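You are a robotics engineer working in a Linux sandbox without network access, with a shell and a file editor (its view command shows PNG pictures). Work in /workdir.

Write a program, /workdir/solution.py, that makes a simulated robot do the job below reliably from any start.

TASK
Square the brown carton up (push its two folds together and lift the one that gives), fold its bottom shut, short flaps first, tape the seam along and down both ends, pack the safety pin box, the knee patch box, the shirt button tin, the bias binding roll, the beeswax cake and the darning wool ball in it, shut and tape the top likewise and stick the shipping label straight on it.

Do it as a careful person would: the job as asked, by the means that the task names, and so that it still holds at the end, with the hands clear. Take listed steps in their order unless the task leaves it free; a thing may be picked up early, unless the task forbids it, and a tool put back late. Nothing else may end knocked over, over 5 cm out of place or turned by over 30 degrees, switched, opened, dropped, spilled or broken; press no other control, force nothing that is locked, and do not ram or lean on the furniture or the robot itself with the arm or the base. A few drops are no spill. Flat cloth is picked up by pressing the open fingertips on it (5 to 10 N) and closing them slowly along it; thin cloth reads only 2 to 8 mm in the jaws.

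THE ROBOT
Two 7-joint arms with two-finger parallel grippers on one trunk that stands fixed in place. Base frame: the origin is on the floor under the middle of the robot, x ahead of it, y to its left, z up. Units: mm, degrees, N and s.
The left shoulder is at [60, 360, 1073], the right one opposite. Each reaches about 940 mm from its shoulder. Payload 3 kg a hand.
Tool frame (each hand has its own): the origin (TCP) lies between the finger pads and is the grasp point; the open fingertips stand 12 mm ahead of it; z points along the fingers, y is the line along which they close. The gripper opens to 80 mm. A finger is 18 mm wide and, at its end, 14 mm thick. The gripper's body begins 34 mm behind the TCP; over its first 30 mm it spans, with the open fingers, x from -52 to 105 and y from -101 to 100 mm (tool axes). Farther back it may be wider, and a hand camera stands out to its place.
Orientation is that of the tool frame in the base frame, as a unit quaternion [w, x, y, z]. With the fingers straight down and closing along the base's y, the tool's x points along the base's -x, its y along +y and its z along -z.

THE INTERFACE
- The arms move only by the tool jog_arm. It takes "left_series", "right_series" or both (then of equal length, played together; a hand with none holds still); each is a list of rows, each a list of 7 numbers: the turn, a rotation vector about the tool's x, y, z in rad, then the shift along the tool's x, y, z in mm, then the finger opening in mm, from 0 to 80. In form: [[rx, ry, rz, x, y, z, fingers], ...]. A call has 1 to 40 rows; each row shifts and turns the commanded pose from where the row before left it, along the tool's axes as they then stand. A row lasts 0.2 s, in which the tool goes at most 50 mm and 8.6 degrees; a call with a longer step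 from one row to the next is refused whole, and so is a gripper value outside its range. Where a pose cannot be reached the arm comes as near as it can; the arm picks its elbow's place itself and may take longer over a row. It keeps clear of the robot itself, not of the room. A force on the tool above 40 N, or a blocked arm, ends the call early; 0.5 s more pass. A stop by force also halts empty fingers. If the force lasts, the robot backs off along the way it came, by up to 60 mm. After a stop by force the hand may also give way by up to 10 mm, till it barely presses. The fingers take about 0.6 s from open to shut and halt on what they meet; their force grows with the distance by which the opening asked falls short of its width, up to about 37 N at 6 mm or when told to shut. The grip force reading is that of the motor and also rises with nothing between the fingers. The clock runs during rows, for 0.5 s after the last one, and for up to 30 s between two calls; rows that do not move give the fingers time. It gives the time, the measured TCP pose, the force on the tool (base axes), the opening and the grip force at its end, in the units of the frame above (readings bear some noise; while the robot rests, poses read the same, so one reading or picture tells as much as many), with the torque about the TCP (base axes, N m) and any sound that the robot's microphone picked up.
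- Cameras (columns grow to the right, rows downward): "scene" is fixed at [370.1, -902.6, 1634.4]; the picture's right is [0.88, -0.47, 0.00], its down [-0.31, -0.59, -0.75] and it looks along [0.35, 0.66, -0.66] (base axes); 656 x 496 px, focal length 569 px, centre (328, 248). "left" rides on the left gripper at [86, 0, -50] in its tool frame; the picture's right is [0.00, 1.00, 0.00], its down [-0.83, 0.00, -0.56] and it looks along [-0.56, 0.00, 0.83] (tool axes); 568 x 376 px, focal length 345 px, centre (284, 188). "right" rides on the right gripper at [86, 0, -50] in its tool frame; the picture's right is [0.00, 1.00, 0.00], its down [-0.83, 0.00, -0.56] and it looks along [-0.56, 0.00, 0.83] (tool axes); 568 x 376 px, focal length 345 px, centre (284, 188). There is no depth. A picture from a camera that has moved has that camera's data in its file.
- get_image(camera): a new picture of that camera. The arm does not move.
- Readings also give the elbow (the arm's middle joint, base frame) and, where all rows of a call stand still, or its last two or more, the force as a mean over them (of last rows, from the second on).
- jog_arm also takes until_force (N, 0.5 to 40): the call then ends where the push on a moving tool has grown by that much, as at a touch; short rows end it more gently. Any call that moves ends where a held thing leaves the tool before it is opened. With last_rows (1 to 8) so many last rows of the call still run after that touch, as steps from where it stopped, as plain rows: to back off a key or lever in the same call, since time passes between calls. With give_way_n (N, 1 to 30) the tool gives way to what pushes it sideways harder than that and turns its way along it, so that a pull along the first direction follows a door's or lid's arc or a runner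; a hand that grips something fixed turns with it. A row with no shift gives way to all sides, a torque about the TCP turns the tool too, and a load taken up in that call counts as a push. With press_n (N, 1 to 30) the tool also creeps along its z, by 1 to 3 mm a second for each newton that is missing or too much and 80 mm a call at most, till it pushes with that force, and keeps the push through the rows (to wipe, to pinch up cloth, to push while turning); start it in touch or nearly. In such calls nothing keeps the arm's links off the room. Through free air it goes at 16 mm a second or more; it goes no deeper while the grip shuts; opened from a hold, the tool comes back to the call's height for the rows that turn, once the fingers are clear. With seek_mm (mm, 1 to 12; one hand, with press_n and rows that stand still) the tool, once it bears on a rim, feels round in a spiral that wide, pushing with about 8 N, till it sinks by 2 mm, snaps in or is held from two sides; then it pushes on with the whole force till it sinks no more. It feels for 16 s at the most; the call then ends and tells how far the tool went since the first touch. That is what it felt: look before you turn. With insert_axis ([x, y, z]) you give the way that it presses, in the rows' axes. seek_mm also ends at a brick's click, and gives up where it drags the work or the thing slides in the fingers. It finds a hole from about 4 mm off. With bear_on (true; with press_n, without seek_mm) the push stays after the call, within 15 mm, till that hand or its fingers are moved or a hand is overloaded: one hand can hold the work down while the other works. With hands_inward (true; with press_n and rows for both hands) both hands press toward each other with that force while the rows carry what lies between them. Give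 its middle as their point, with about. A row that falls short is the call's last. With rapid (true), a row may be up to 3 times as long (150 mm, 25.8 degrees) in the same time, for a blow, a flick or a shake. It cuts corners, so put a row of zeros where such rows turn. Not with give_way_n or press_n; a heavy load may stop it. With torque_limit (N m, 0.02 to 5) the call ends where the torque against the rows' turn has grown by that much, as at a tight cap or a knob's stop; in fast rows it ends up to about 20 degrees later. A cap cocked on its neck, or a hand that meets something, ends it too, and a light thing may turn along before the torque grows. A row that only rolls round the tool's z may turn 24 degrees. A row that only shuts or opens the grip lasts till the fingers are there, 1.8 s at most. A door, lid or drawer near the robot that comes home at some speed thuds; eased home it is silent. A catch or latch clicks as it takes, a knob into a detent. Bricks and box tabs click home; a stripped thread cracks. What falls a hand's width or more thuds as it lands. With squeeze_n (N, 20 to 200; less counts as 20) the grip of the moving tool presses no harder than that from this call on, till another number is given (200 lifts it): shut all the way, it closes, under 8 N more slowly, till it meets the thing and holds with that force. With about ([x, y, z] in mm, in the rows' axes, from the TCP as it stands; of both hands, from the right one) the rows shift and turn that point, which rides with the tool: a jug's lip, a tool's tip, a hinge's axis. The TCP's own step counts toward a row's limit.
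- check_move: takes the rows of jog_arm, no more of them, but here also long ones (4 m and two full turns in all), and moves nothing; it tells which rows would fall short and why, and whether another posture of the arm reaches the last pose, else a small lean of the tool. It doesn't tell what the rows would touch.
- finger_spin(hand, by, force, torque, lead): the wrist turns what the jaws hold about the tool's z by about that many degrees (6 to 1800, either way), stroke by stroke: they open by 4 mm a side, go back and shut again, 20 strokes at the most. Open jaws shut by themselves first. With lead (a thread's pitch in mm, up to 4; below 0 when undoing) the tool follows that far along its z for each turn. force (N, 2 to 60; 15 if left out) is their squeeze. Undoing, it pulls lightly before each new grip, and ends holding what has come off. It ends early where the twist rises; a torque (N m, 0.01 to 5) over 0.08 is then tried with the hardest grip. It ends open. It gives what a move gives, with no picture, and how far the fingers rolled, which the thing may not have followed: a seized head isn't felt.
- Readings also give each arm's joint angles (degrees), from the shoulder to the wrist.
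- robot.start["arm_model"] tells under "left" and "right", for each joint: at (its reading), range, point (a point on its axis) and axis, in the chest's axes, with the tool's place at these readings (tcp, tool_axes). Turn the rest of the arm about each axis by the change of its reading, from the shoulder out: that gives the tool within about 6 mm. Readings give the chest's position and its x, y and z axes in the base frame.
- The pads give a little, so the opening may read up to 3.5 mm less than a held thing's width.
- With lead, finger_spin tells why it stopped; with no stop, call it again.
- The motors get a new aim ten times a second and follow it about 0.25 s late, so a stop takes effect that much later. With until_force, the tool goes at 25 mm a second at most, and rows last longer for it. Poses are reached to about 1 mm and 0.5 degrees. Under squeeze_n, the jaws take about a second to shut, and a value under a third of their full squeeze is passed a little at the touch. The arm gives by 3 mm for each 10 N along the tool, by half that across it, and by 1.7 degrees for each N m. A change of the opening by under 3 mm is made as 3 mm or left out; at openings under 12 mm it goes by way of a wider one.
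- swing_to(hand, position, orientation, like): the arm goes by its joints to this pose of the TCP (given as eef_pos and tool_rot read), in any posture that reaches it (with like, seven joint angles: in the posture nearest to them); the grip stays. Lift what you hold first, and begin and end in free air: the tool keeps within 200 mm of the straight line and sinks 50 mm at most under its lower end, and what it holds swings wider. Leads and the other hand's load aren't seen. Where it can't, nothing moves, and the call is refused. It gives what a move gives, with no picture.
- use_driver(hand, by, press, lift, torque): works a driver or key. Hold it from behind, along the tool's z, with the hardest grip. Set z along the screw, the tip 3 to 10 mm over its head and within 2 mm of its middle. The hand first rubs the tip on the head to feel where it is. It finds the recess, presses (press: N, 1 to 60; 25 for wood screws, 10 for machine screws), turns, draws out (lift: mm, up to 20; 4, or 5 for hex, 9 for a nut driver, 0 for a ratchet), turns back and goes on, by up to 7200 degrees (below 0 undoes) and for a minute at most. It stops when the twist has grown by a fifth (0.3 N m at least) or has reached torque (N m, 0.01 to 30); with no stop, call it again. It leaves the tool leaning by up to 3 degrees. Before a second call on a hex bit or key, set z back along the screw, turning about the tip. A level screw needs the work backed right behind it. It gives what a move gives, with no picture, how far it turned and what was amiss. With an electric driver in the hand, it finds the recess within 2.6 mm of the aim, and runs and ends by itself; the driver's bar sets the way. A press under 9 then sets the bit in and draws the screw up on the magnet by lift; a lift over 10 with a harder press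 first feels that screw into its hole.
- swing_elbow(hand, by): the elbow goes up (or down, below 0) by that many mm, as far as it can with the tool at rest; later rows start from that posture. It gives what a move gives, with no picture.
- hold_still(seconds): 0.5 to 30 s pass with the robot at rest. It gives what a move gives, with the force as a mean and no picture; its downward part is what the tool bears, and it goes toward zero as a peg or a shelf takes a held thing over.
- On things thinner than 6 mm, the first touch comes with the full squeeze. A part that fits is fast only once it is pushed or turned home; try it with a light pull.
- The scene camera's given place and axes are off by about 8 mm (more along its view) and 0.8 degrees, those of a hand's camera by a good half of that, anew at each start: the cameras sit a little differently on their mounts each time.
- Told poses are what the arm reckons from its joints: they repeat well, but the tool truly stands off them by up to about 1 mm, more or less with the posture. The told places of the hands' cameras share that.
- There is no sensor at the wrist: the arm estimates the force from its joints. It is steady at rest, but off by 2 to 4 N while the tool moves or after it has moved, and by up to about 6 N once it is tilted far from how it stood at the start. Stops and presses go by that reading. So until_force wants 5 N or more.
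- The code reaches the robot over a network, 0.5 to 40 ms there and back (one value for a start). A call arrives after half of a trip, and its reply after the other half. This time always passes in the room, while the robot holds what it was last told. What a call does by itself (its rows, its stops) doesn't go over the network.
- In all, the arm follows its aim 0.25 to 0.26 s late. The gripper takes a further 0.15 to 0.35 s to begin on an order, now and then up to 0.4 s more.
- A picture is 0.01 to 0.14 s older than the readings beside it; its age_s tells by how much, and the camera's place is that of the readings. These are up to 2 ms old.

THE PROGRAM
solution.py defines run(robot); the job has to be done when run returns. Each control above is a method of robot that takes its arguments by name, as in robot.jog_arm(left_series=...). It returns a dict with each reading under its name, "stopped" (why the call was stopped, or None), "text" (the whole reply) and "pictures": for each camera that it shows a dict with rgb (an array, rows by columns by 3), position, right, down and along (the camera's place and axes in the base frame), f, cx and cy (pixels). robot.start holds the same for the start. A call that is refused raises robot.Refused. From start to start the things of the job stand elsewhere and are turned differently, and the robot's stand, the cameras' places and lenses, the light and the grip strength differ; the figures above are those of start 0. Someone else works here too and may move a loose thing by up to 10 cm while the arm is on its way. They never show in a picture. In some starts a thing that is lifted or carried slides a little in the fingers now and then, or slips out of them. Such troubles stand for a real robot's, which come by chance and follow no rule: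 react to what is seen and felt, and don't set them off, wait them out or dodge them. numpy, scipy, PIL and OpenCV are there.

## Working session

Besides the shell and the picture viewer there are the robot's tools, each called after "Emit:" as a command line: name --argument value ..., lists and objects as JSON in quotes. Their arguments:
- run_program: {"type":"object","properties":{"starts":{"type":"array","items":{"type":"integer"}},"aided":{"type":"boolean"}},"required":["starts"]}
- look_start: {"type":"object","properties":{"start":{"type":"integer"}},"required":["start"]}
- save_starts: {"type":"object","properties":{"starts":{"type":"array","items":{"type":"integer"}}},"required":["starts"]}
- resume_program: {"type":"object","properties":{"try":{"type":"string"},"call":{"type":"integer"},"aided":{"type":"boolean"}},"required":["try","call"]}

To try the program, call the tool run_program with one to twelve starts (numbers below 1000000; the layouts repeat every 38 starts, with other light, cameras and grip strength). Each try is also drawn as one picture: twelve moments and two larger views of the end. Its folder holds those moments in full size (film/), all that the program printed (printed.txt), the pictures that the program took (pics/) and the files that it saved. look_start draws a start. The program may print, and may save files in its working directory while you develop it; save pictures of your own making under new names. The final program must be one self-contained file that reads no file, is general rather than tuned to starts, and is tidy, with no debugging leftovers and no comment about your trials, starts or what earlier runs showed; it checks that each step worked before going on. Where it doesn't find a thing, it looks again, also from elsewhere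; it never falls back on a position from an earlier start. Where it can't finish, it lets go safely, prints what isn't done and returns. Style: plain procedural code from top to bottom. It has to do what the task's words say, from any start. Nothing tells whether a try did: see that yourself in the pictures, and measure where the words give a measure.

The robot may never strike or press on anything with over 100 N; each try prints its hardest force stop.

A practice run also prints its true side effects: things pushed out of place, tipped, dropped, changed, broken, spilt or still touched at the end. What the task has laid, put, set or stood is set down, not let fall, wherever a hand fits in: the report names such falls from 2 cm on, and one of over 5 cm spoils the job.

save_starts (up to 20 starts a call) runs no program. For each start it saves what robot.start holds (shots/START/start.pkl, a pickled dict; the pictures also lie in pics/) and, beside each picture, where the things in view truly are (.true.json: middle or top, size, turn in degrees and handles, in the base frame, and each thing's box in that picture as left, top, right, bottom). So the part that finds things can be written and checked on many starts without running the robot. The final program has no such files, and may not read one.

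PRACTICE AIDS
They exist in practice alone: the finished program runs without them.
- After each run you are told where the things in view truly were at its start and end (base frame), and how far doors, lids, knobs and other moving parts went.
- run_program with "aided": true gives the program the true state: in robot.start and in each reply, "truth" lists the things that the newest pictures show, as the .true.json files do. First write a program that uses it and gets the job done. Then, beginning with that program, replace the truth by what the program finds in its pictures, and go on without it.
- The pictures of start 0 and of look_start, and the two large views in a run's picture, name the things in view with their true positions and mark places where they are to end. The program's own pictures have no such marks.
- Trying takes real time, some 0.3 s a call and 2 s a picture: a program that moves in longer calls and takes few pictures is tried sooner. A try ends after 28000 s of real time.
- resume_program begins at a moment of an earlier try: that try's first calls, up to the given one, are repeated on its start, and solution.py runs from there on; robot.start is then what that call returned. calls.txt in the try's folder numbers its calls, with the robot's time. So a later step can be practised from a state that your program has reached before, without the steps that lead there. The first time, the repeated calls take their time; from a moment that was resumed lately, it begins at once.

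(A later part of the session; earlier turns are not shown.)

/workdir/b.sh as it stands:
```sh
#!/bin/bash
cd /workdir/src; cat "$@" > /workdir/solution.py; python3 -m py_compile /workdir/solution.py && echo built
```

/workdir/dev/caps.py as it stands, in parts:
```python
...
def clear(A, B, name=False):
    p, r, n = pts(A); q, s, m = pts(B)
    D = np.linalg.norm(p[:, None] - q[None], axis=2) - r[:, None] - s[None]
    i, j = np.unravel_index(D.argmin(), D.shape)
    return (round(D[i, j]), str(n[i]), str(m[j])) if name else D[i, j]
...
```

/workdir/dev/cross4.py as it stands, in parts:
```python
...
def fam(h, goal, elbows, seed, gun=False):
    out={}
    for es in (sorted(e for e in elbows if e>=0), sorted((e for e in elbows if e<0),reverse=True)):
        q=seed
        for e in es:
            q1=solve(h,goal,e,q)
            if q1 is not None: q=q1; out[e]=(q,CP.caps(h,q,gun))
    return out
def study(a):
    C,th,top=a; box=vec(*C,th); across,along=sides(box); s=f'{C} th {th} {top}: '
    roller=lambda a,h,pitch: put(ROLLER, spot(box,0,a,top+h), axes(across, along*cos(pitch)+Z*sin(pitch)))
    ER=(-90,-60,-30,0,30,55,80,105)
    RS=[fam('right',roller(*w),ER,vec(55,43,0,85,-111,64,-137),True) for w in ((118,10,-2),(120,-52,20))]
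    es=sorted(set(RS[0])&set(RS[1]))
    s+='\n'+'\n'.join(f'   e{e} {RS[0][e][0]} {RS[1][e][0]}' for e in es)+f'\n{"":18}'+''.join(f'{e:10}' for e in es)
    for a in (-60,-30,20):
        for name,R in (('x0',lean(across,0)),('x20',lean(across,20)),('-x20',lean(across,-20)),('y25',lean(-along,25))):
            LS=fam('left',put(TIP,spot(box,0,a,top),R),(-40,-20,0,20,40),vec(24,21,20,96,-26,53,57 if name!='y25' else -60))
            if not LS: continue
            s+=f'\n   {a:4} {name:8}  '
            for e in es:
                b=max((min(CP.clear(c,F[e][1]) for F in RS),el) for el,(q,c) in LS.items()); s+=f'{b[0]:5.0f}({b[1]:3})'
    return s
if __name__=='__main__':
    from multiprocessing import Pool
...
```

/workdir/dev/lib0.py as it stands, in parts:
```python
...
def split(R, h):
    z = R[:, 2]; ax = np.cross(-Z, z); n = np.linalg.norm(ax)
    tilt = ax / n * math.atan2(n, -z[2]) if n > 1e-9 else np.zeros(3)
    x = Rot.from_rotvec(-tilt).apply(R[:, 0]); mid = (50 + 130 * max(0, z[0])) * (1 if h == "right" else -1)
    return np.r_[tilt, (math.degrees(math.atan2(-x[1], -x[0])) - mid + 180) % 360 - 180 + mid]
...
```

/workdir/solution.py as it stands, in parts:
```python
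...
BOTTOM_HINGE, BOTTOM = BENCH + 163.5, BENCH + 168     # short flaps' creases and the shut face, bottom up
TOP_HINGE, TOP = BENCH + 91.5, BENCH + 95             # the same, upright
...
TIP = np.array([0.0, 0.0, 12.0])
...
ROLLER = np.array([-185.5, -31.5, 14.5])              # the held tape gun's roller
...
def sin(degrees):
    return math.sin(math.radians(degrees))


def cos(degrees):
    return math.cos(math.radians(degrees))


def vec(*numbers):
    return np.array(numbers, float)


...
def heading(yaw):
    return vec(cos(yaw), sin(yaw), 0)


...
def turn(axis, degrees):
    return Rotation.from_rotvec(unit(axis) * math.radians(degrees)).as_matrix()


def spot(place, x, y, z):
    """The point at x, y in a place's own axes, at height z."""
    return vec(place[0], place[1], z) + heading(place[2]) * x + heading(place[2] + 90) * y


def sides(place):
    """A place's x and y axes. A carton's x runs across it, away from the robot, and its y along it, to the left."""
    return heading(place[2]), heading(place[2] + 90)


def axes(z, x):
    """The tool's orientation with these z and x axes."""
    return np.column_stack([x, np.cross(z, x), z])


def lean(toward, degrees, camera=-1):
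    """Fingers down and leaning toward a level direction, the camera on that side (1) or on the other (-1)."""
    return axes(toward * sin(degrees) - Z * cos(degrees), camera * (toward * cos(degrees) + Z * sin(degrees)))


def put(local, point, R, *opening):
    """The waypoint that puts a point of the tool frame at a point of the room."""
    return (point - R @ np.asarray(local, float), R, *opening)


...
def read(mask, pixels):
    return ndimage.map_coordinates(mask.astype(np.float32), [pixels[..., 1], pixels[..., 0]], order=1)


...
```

View /tmp/m.png

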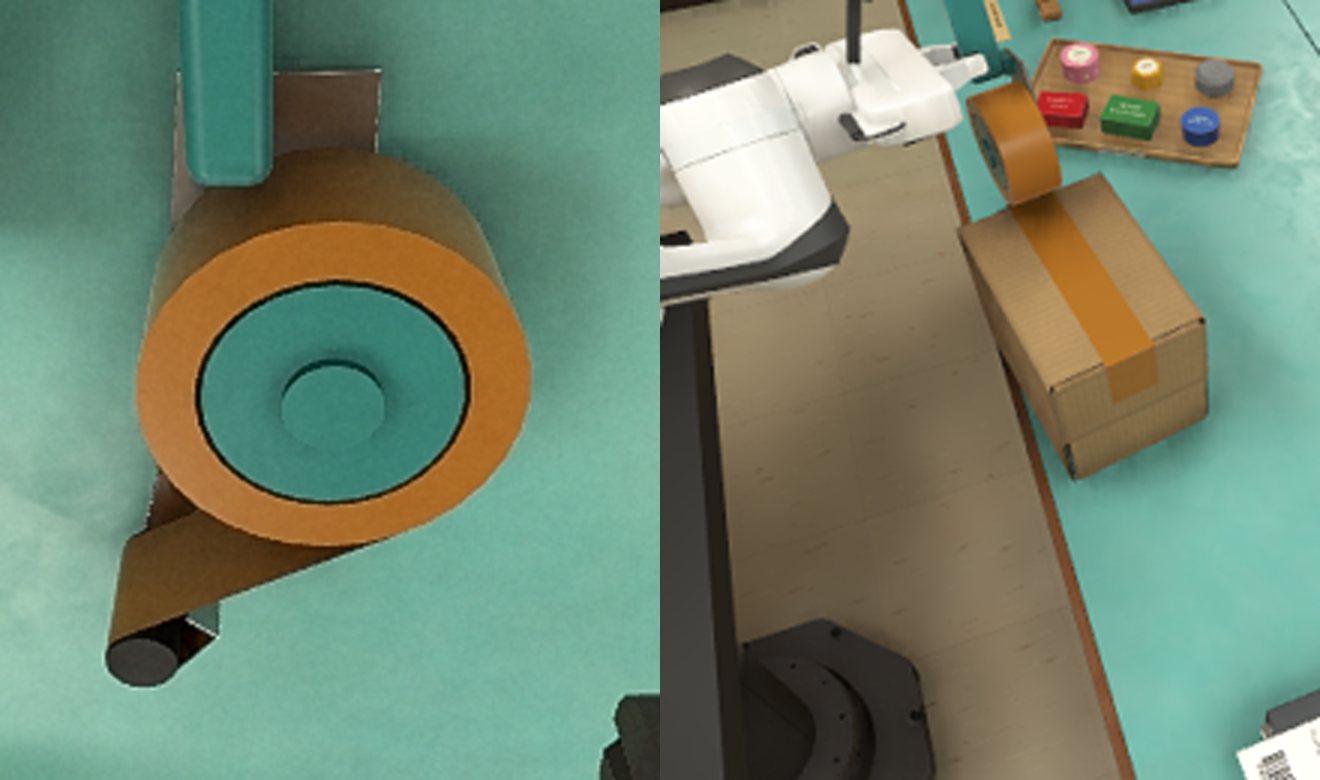

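```bash
cd /workdir; grep -n "beta\|G(" runs/031_start8/solution.py | tail -12; cat > dev/cross5.py <<'E'
exec(open('/workdir/dev/cross4.py').read().split("def study")[0])
def study(a):
    C,th,top=a; box=vec(*C,th); across,along=sides(box)
    roller=lambda a,h,pitch: put(ROLLER, spot(box,0,a,top+h), axes(across, along*cos(pitch)+Z*sin(pitch)))
    ER=(-30,0,30,55,80)
    RS=[fam('right',roller(*w),ER,vec(55,43,0,85,-111,64,-137),True) for w in ((118,10,-2),(120,-52,20),(120,-52,56))]
    es=sorted(set(RS[0])&set(RS[1])&set(RS[2])); out={}
    for a,b,yaw,(ld,lt) in itertools.product((-70,-40,-10,20),(0,50),(0,60,-90,-180),((0,0),(0,15),(0,30),(-90,20),(-45,25),(90,15))):
        R=turn(heading(th+ld-90),lt)@lean(heading(th+yaw),0)
        LS=fam('left',put(TIP,spot(box,b,a,top),R),(-35,-15,5),vec(24,21,20,96,-26,53,37+yaw))
        for e in es:
            for el,(q,c) in LS.items():
                if q[3]>45: out[a,b,yaw,ld,lt,el,e]=min(CP.clear(c,F[e][1]) for F in RS)
    return out
if __name__=='__main__':
    from multiprocessing import Pool
    O=Pool(2).map(study,[(C,th,top) for C,th in (((600,-15),8),((617,-100),0)) for top in (BOTTOM,TOP)])
    pickle.dump(O,open('/tmp/c5.pkl','wb'))
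    K=set.intersection(*[set(o) for o in O])
    for e in (-30,0,30,55,80):
        for k in sorted((k for k in K if k[-1]==e),key=lambda k:-min(o[k] for o in O))[:5]: print(k,[round(o[k]) for o in O])
E
time OMP_NUM_THREADS=1 python3 dev/cross5.py
```

```text
179:def G(a, h, beta): return at(C + e * a + Z * h, tool(l, e * cosd(beta) + Z * sind(beta)), vec(-200.5, -31.5, 13))
184:    move(right=[G(113.5 - 1 + 13 * sind(t), -1 + 12 * cosd(t), 30) for t in (0, 30, 60, 90)], mm=4); carton()
187:        a -= 2; move(right=[G(a, -2, 30)])
189:    move(right=[G(a, -25, 30)], mm=4); carton()
190:    move(right=[G(a, -50, 30)], mm=4); shot("down"); elbows()
191:    move(right=[G(a, -50, 38)], deg=2)
192:    move(right=[G(a, -50, 45)], deg=2)
193:    for a in (135, 150, 165, 180, 195, 210): move(right=[G(a, -50, 45)], mm=5)
194:    move(right=[G(190, -50, 20)], mm=5)
196:    move(right=[G(170, 50, 20), G(0, 60, 60), G(-200, 60, 90)])
(-40, 50, -180, -90, 20, -35, -30) [-8, -6, -11, -5]
(-40, 50, -90, -90, 20, -35, -30) [-8, -6, -11, -5]
(-40, 50, 0, -90, 20, -35, -30) [-8, -6, -11, -5]
(-40, 50, 60, -90, 20, -35, -30) [-8, -6, -11, -5]
(-10, 50, -180, -90, 20, -35, -30) [-24, -25, -23, -23]
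(-40, 50, -90, -90, 20, -35, 0) [-8, -6, -20, -13]
(-40, 50, -180, -90, 20, -35, 0) [-8, -6, -20, -13]
(-40, 50, 0, -90, 20, -35, 0) [-8, -6, -20, -13]
(-40, 50, 60, -90, 20, -35, 0) [-8, -6, -20, -13]
(-10, 50, -180, -90, 20, -35, 0) [-24, -25, -23, -23]
(-10, 50, -180, -90, 20, -35, 30) [-24, -25, -23, -23]
(-10, 50, 60, -90, 20, -35, 30) [-24, -25, -19, -19]
(-10, 50, 0, -90, 20, -35, 30) [-24, -25, -23, -23]
(-10, 50, -90, -90, 20, -35, 30) [-24, -25, -19, -19]
(-40, 50, -180, -90, 20, -35, 30) [-8, -6, -26, -17]
(-10, 50, -180, -90, 20, -35, 55) [-24, -25, -23, -23]
(-10, 50, 60, -90, 20, -35, 55) [-24, -25, -19, -19]
(-10, 50, 0, -90, 20, -35, 55) [-24, -25, -23, -23]
(-10, 50, -90, -90, 20, -35, 55) [-24, -25, -19, -19]
(-40, 50, -90, -90, 20, -35, 55) [-8, -6, -27, -17]
(-40, 50, -180, -90, 20, -35, 80) [-8, -6, -5, -13]
(-40, 50, -90, -90, 20, -35, 80) [-8, -6, -5, -13]
(-40, 50, 60, -90, 20, -35, 80) [-8, -6, -5, -14]
(-40, 50, 0, -90, 20, -35, 80) [-8, -6, -5, -14]
(-10, 50, -90, -90, 20, -15, 80) [-18, -18, -18, -21]
real	0m41.004s
user	1m14.411s
sys	0m5.109s
```

```bash
cd /workdir; python3 - <<'E'
s=open('dev/cross5.py').read()
s=s.replace("(120,-52,56)","(119,-52,47)").replace("min(CP.clear(c,F[e][1]) for F in RS)","min(CP.clear(c,F[e][1],True) for F in RS)").replace("q[3]>45","q[3]>38")
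s=s.replace("(-70,-40,-10,20),(0,50),(0,60,-90,-180),((0,0),(0,15),(0,30),(-90,20),(-45,25),(90,15))","(-70,-40,-10,20),(-40,0,50),(0,-90),((0,0),(0,15),(0,30),(-90,20),(-90,40),(-45,25),(-45,45),(-135,25),(90,15))")
s=s[:s.index("    K=set")]+'''    for o in O:
        for e in (0,55,80):
            print(e,*[(k[:-1],o[k]) for k in sorted((k for k in o if k[-1]==e),key=lambda k:-o[k][0])[:3]])
    K=set.intersection(*[set(o) for o in O])
    for e in (-30,0,30,55,80):
        for k in sorted((k for k in K if k[-1]==e),key=lambda k:-min(o[k][0] for o in O))[:3]: print(k,[o[k] for o in O])
'''
open('dev/cross5.py','w').write(s)
E
time OMP_NUM_THREADS=1 python3 dev/cross5.py | tr -d "' "
```

```text
0((-10,50,0,0,0,-35),(7,fore2,wrist))((-70,-40,0,-135,25,-35),(6,fore2,wrist))((-70,-40,-90,-135,25,-35),(6,fore2,wrist))
55((-40,-40,0,-135,25,-35),(6,body,roll))((-40,0,0,-135,25,-35),(6,body,roll))((-40,50,0,-90,20,-35),(6,fore1,cam))
80((-70,-40,0,-135,25,-35),(22,fore2,wrist))((-70,-40,-90,-135,25,-35),(22,fore2,wrist))((-40,50,0,-135,25,-15),(22,elbow,fore2))
0((-70,0,0,-135,25,-35),(33,fore1,wrist))((-70,0,-90,-135,25,-35),(32,cam,roll))((-70,50,0,-90,20,-35),(25,wrist,roll))
55((-70,0,0,-135,25,-35),(27,fore0,wrist))((-70,0,-90,-135,25,-35),(27,fore0,wrist))((-70,50,0,-90,20,-35),(25,wrist,roll))
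80((-70,0,0,-135,25,-35),(35,body,roll))((-70,0,-90,-135,25,-35),(32,cam,roll))((-40,50,0,0,0,-35),(28,fore2,wrist))
0((-10,50,0,-90,20,-35),(-16,fore2,wrist))((-10,50,-90,-90,20,-35),(-16,fore2,wrist))((-10,-40,0,-135,25,-35),(-23,body,roll))
55((-10,50,0,-90,20,-35),(-21,fore2,wrist))((-10,50,-90,-90,20,-35),(-21,fore2,wrist))((-10,-40,0,-135,25,-35),(-23,body,roll))
80((-40,0,0,-135,25,-35),(3,fore1,wrist))((-40,0,-90,-135,25,-35),(3,cam,roll))((-10,-40,0,0,15,5),(2,fore1,fore2))
0((20,50,-90,-135,25,-15),(-8,cam,roll))((20,50,-90,-135,25,-35),(-8,cam,roll))((-40,0,0,-135,25,-35),(-9,fore1,wrist))
55((-10,-40,0,0,0,5),(3,body,roll))((-40,-40,0,0,15,5),(0,fore1,fore2))((-40,-40,-90,0,15,5),(0,fore1,fore2))
80((-70,-40,0,0,15,5),(20,fore1,fore2))((-70,-40,-90,0,15,5),(20,fore1,fore2))((-40,-40,0,0,15,5),(14,fore1,fore2))
(-10,50,-90,-90,20,-35,-30)[(-9,cam,roll),(-9,cam,roll),(-9,cam,roll),(-9,cam,roll)]
(-10,50,0,-90,20,-35,-30)[(-11,body,roll),(-11,body,roll),(-11,body,roll),(-11,body,roll)]
(-40,-40,-90,-135,25,-35,-30)[(3,cam,roll),(3,cam,roll),(-17,fore2,wrist),(2,fore1,wrist)]
(-10,50,0,-90,20,-35,0)[(-11,body,roll),(-11,body,roll),(-16,fore2,wrist),(-11,body,roll)]
(-10,50,-90,-90,20,-35,0)[(-9,cam,roll),(-9,cam,roll),(-16,fore2,wrist),(-9,cam,roll)]
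(-10,0,0,-135,25,-35,0)[(-23,body,roll),(-23,body,roll),(-23,body,roll),(-23,body,roll)]
(-10,50,0,-90,20,-35,30)[(-11,body,roll),(-11,body,roll),(-21,fore2,wrist),(-11,body,roll)]
(-10,50,-90,-90,20,-35,30)[(-9,cam,roll),(-9,cam,roll),(-21,fore2,wrist),(-9,cam,roll)]
(-10,0,0,-135,25,-35,30)[(-23,body,roll),(-23,body,roll),(-23,body,roll),(-23,body,roll)]
(-10,50,0,-90,20,-35,55)[(-11,body,roll),(-11,body,roll),(-21,fore2,wrist),(-11,body,roll)]
(-10,50,-90,-90,20,-35,55)[(-9,cam,roll),(-9,cam,roll),(-21,fore2,wrist),(-9,cam,roll)]
(-10,0,0,-135,25,-35,55)[(-23,body,roll),(-23,body,roll),(-23,body,roll),(-23,body,roll)]
(-10,-40,0,0,15,5,80)[(4,fore2,fore2),(13,body,roll),(2,fore1,fore2),(11,fore1,fore2)]
(-10,-40,-90,0,15,5,80)[(4,fore2,fore2),(10,cam,roll),(2,fore1,fore2),(10,cam,roll)]
(-40,0,-90,-135,25,-35,80)[(3,cam,roll),(3,cam,roll),(3,cam,roll),(-4,fore1,wrist)]
real	0m50.338s
user	1m31.922s
sys	0m6.738s
```

```bash
cd /workdir; ls runs/062_start8/pics | tail -12; ls runs/029_start8/pics | tail -5; ls runs/061_start8/pics | tail -6; python3 - <<'E'
import glob,cv2,numpy as np
fs=[sorted(glob.glob('runs/062_start8/pics/*_left.png'))[-1], sorted(glob.glob('runs/061_start8/pics/*_left.png'))[-1]]
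print(fs); cv2.imwrite('/tmp/m.png',np.hstack([cv2.imread(f) for f in fs]))
E
```

```text
356_scene.json
356_scene.png
361_left.json
361_left.png
366_scene.json
366_scene.png
368_scene.json
368_scene.png
370_right.json
370_right.png
372_right.json
372_right.png
127_scene.png
131_scene.json
131_scene.png
135_scene.json
135_scene.png
347_left.json
347_left.png
349_left.json
349_left.png
351_left.json
351_left.png
['runs/062_start8/pics/361_left.png', 'runs/061_start8/pics/351_left.png']
```

View /tmp/m.png

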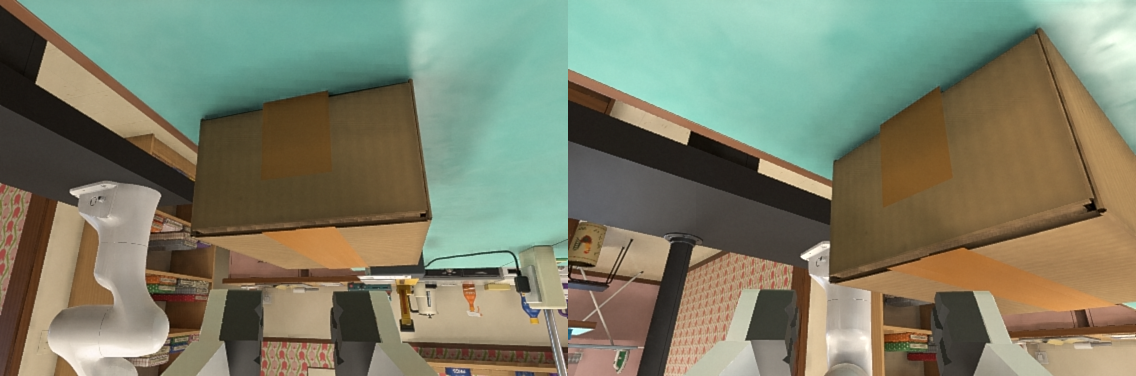

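```bash
cd /workdir && ls && wc -l src/* && cat mk.sh && cat src/a_core.py
```

```text
__pycache__
b.sh
crop.sh
dev
lg.sh
mk.sh
pics
runs
shots
solution.py
src
start0
two.sh
  279 src/a_core.py
  213 src/b_vision.py
  100 src/c_find.py
  571 src/d_job.py
    3 src/dev_cfg.py
   46 src/dev_log.py
   27 src/dev_run.py
   19 src/dev_survey.py
 1258 total
#!/bin/bash
# usage: mk.sh [LAST] [RUNDIR STEP]
cd /workdir
python3 - "$@" <<'P'
import sys, base64, pickle
a = sys.argv[1:]; last = int(a[0]) if a else 99; res = None
if len(a) > 1:
    raw = open(f"runs/{a[1]}/step{a[2]}.pkl", "rb").read(); res = base64.b64encode(raw).decode(); print("resume", a[1], "call", pickle.loads(raw)[2])
open("src/dev_cfg.py", "w").write(f"\nLAST = {last}\nRESUME = {res!r}\n")
P
./b.sh a_core.py b_vision.py c_find.py d_job.py dev_log.py dev_cfg.py dev_run.py
"""Squares a flat carton up, shuts and tapes its bottom, packs it, shuts and tapes its top and labels it.

Units are mm, degrees and N. A pose is (position, rotation matrix) in the base frame, a waypoint is a pose
with an optional finger opening, and a place is (x, y, yaw) of a thing on the bench.
"""
import itertools
import math

import cv2
import numpy as np
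from scipy import ndimage
from scipy.optimize import least_squares
from scipy.spatial.transform import Rotation

X, Y, Z = np.eye(3)
HANDS = ("left", "right")
SIDE = {"left": 1, "right": -1}
SHOULDER = {hand: np.array([60.0, 360 * SIDE[hand], 1073]) for hand in HANDS}

BENCH = 880.0
TRAY_FLOOR = BENCH + 5
LABEL_LEVEL = BENCH + 75
BOTTOM_HINGE, BOTTOM = BENCH + 163.5, BENCH + 168     # short flaps' creases and the shut face, bottom up
TOP_HINGE, TOP = BENCH + 91.5, BENCH + 95             # the same, upright

# Points and directions in the tool frame
TIP = np.array([0.0, 0.0, 12.0])
TIP_EDGE = np.array([-9.0, 0.0, 12.0])                # the fingertips' edge away from the camera
ROLLER = np.array([-185.5, -31.5, 14.5])              # the held tape gun's roller
CAMERA_AT = np.array([86.0, 0.0, -50.0])
CAMERA_ALONG = np.array([-0.563, 0.0, 0.8265])

ROUND = range(0, 360, 10)
ITEMS = {   # grips: the directions, in the item's axes, along which the fingers may lie, and its width between them
    "safety pin box": dict(height=22, stack=1, grips=[(0, 44), (90, 62), (180, 44), (270, 62)]),
    "knee patch box": dict(height=26, stack=-1, grips=[(0, 48), (90, 66), (180, 48), (270, 66)]),
    "shirt button tin": dict(height=24, stack=1, grips=[(yaw, 50) for yaw in ROUND]),
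    "bias binding roll": dict(height=28, stack=-1, grips=[(yaw, 50) for yaw in ROUND]),
    "beeswax cake": dict(height=22, stack=-1, grips=[(yaw, 42) for yaw in range(30, 360, 60)]),
    "darning wool ball": dict(height=32, stack=1, grips=[(yaw, 52) for yaw in ROUND]),
}

CELL = 4                                              # the map of the bench that pictures are laid on
MAP_X, MAP_Y = np.arange(300, 1040, CELL), np.arange(-800, 720, CELL)

state = {}


class Trouble(Exception):
    """A step did not work."""


def need(condition, otherwise):
    if not condition:
        raise Trouble(otherwise)


# ---------------------------------------------------------------- geometry

def sin(degrees):
    return math.sin(math.radians(degrees))


def cos(degrees):
    return math.cos(math.radians(degrees))


def vec(*numbers):
    return np.array(numbers, float)


def unit(v):
    return v / np.linalg.norm(v)


def heading(yaw):
    return vec(cos(yaw), sin(yaw), 0)


def yaw_of(v):
    return math.degrees(math.atan2(v[1], v[0]))


def wrap(angle, period=360):
    return (angle + period / 2) % period - period / 2


def turn(axis, degrees):
    return Rotation.from_rotvec(unit(axis) * math.radians(degrees)).as_matrix()


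def spot(place, x, y, z):
    """The point at x, y in a place's own axes, at height z."""
    return vec(place[0], place[1], z) + heading(place[2]) * x + heading(place[2] + 90) * y


def sides(place):
    """A place's x and y axes. A carton's x runs across it, away from the robot, and its y along it, to the left."""
    return heading(place[2]), heading(place[2] + 90)


def axes(z, x):
    """The tool's orientation with these z and x axes."""
    return np.column_stack([x, np.cross(z, x), z])


def lean(toward, degrees, camera=-1):
    """Fingers down and leaning toward a level direction, the camera on that side (1) or on the other (-1)."""
    return axes(toward * sin(degrees) - Z * cos(degrees), camera * (toward * cos(degrees) + Z * sin(degrees)))


def put(local, point, R, *opening):
    """The waypoint that puts a point of the tool frame at a point of the room."""
    return (point - R @ np.asarray(local, float), R, *opening)


def shifted(waypoint, by):
    return (waypoint[0] + by, *waypoint[1:])


def at_height(waypoint, z):
    return shifted(waypoint, Z * (z - waypoint[0][2]))


# ---------------------------------------------------------------- moving the arms

def begin(robot):
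    state.clear()
    state.update(robot=robot, reading=robot.start, chest=np.array(robot.start["chest position"], float))
    state["model"] = {hand: {key: np.array(value, float) for key, value in robot.start["arm_model"][hand].items()}
                      for hand in HANDS}
    state["aim"] = {hand: pose(hand) for hand in HANDS}
    state["opening"] = {hand: 80.0 for hand in HANDS}
    state["mount"] = {hand: np.zeros(6) for hand in HANDS}
    state.update(flaps=np.zeros(4), holding=None)


def pose(hand):
    w, x, y, z = state["reading"][hand + "_tool_rot"]
    return np.array(state["reading"][hand + "_eef_pos"], float), Rotation.from_quat([x, y, z, w]).as_matrix()


def aim(hand):
    return state["aim"][hand]


def force(hand):
    return np.array(state["reading"][hand + "_ft_force"], float)


def gap(hand):
    return state["reading"][hand + "_finger_gap"]


def joints(hand):
    return np.array(state["reading"][hand + "_joint angles"], float)


def heard(sound):
    return sound in state["sounds"]


def row_steps(ways, mm, deg, starts):
    """Cuts the hands' ways into rows of at most mm and deg, keeping the hands in step from waypoint to waypoint."""
    steps = {hand: [(*starts[hand][:2], state["opening"][hand])] for hand in ways}
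    for i in range(max(map(len, ways.values()))):
        legs, count = {}, 1
        for hand, way in ways.items():
            p, R, opening = steps[hand][-1]
            goal = way[min(i, len(way) - 1)]
            spin = Rotation.from_matrix(R.T @ goal[1]).as_rotvec()
            legs[hand] = p, R, goal[0] - p, spin, goal[2] if len(goal) > 2 else opening
            count = max(count, math.ceil(np.linalg.norm(goal[0] - p) / mm), math.ceil(np.degrees(np.linalg.norm(spin)) / deg))
        for hand, (p, R, shift, spin, opening) in legs.items():
            steps[hand] += [(p + shift * k / count, R @ Rotation.from_rotvec(spin * k / count).as_matrix(), opening)
                            for k in range(1, count + 1)]
    return steps


def move(left=None, right=None, mm=35.0, deg=7.0, **options):
    """Moves the hands through lists of waypoints. Returns False where until_force ended the move early."""
    steps = row_steps({hand: way for hand, way in zip(HANDS, (left, right)) if way}, mm, deg, state["aim"])
    state["sounds"] = ""
    for first in range(0, len(next(iter(steps.values()))) - 1, 40):
        series = {}
        for hand, way in steps.items():
            part = way[first:first + 41]
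            series[hand + "_series"] = [
                [float(v) for v in (*Rotation.from_matrix(a[1].T @ b[1]).as_rotvec(), *(a[1].T @ (b[0] - a[0])), b[2])]
                for a, b in zip(part, part[1:])]
            state["aim"][hand], state["opening"][hand] = part[-1][:2], part[-1][2]
        reading = state["reading"] = state["robot"].jog_arm(**series, **options)
        state["sounds"] += "".join(line for line in reading["text"].splitlines() if line.startswith("heard"))
        if reading["stopped"]:
            state["aim"] = {hand: pose(hand) for hand in HANDS}
            need("as was asked" in reading["stopped"], "a move was stopped: " + reading["stopped"])
            return False
        if "out of reach" in reading["text"]:
            state["aim"].update({hand: pose(hand) for hand in steps})
            raise Trouble("a pose was out of reach")
    return True


def fingers(hand, opening, **options):
    move(**{hand: [(*aim(hand), opening)] * (4 if opening else 1)}, **options)


def arm_shape(hand, angles, goal):
    """How far the tool is from a pose at these joint angles, how each joint changes that, and the elbow's inward swing."""
    model = state["model"][hand]
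    turns = Rotation.from_rotvec(model["axis"] * np.radians(angles - model["at"])[:, None]).as_matrix()
    R, shift, points, spindles = np.eye(3), state["chest"], [], []
    for joint_turn, point, axis in zip(turns, model["point"], model["axis"]):
        points.append(R @ point + shift)
        spindles.append(R @ axis)
        R = R @ joint_turn
        shift = points[-1] - R @ point
    tcp, points, spindles = R @ model["tcp"] + shift, np.array(points), np.array(spindles)
    miss = np.r_[tcp - goal[0], 200 * Rotation.from_matrix(R @ model["tool_axes"].T @ goal[1].T).as_rotvec()]
    slope = np.radians(np.hstack([np.cross(spindles, tcp - points), 200 * spindles]).T)
    reach, upper_arm = unit(points[5] - points[1]), points[3] - points[1]
    up = unit(Z - reach * reach[2])
    return miss, slope, math.degrees(math.atan2(SIDE[hand] * upper_arm @ np.cross(reach, up), upper_arm @ up))


def postures(hand, goal, elbow):
    """Sets of joint angles that reach a pose with the elbow near that swing."""
    low, high = state["model"][hand]["range"].T

    def misses(angles):
        miss, _, swung = arm_shape(hand, angles, goal)
        return np.r_[miss, wrap(swung - elbow) / 20, (angles - (low + high) / 2) / 500]

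    bearing = yaw_of(goal[0] - 200 * goal[1][:, 2] - SHOULDER[hand]) * -SIDE[hand]
    found = []
    for twist, roll in itertools.product((-100, 0, 100), (-130, 40)):
        seed = np.clip(vec(bearing, 15, 0, 95, twist, 70, roll), low + 9, high - 9)
        fit = least_squares(misses, seed, bounds=(low + 8, high - 8), ftol=1e-4, max_nfev=40)
        mirrored = np.r_[wrap(fit.x[0] + 180), -fit.x[1], wrap(fit.x[2] + 180), fit.x[3:]]
        for angles in (fit.x, mirrored):
            if np.linalg.norm(fit.fun[:6]) < 2 and all(np.abs(angles - other).max() > 5 for other in found):
                found.append(angles)
    return found


def comfort(hand, angles, way, elbow):
    """How well a posture suits a way: joints that stay clear of their stops, an elbow that ends near its swing."""
    low, high = state["model"][hand]["range"].T
    room, travel = 25, np.abs(angles - joints(hand))[:3].max()
    for goal in row_steps({hand: way}, 25, 6, {hand: way[0]})[hand]:
        for _ in range(2):
            miss, slope, swung = arm_shape(hand, angles, goal)
            angles = angles - slope.T @ np.linalg.solve(slope @ slope.T + 0.02 * np.eye(6), miss)
        room = min(room, *(angles - low), *(high - angles), 30 - 3 * np.linalg.norm(miss))
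    return room - abs(wrap(swung - elbow)) / 4 - travel / 30


def swing(hand, goal, then=(), elbow=0):
    """Takes a hand through free air to a pose by its joints, in a posture that suits the way it then has to go."""
    choices = []
    for change in (0, 25, -25, 50, -50):
        choices += [(comfort(hand, angles, [goal, *then], elbow), list(angles)) for angles in postures(hand, goal, elbow + change)]
        if choices and max(choices)[0] > 12:
            break
    need(choices, "no posture reaches a pose")
    x, y, z, w = Rotation.from_matrix(goal[1]).as_quat()
    state["reading"] = state["robot"].swing_to(hand=hand, position=goal[0].tolist(), orientation=[w, x, y, z], like=max(choices)[1])
    state["aim"][hand] = goal[:2]
    need(not state["reading"]["stopped"], "a swing was stopped")


def park(hand):
    swing(hand, (vec(420, 430 * SIDE[hand], 1230), lean(X, 0)))


def viewpoint(target, distance, R):
    """The pose with this orientation from which the hand's camera looks straight at a point."""
    return put(CAMERA_AT + CAMERA_ALONG * distance, target, R)
```

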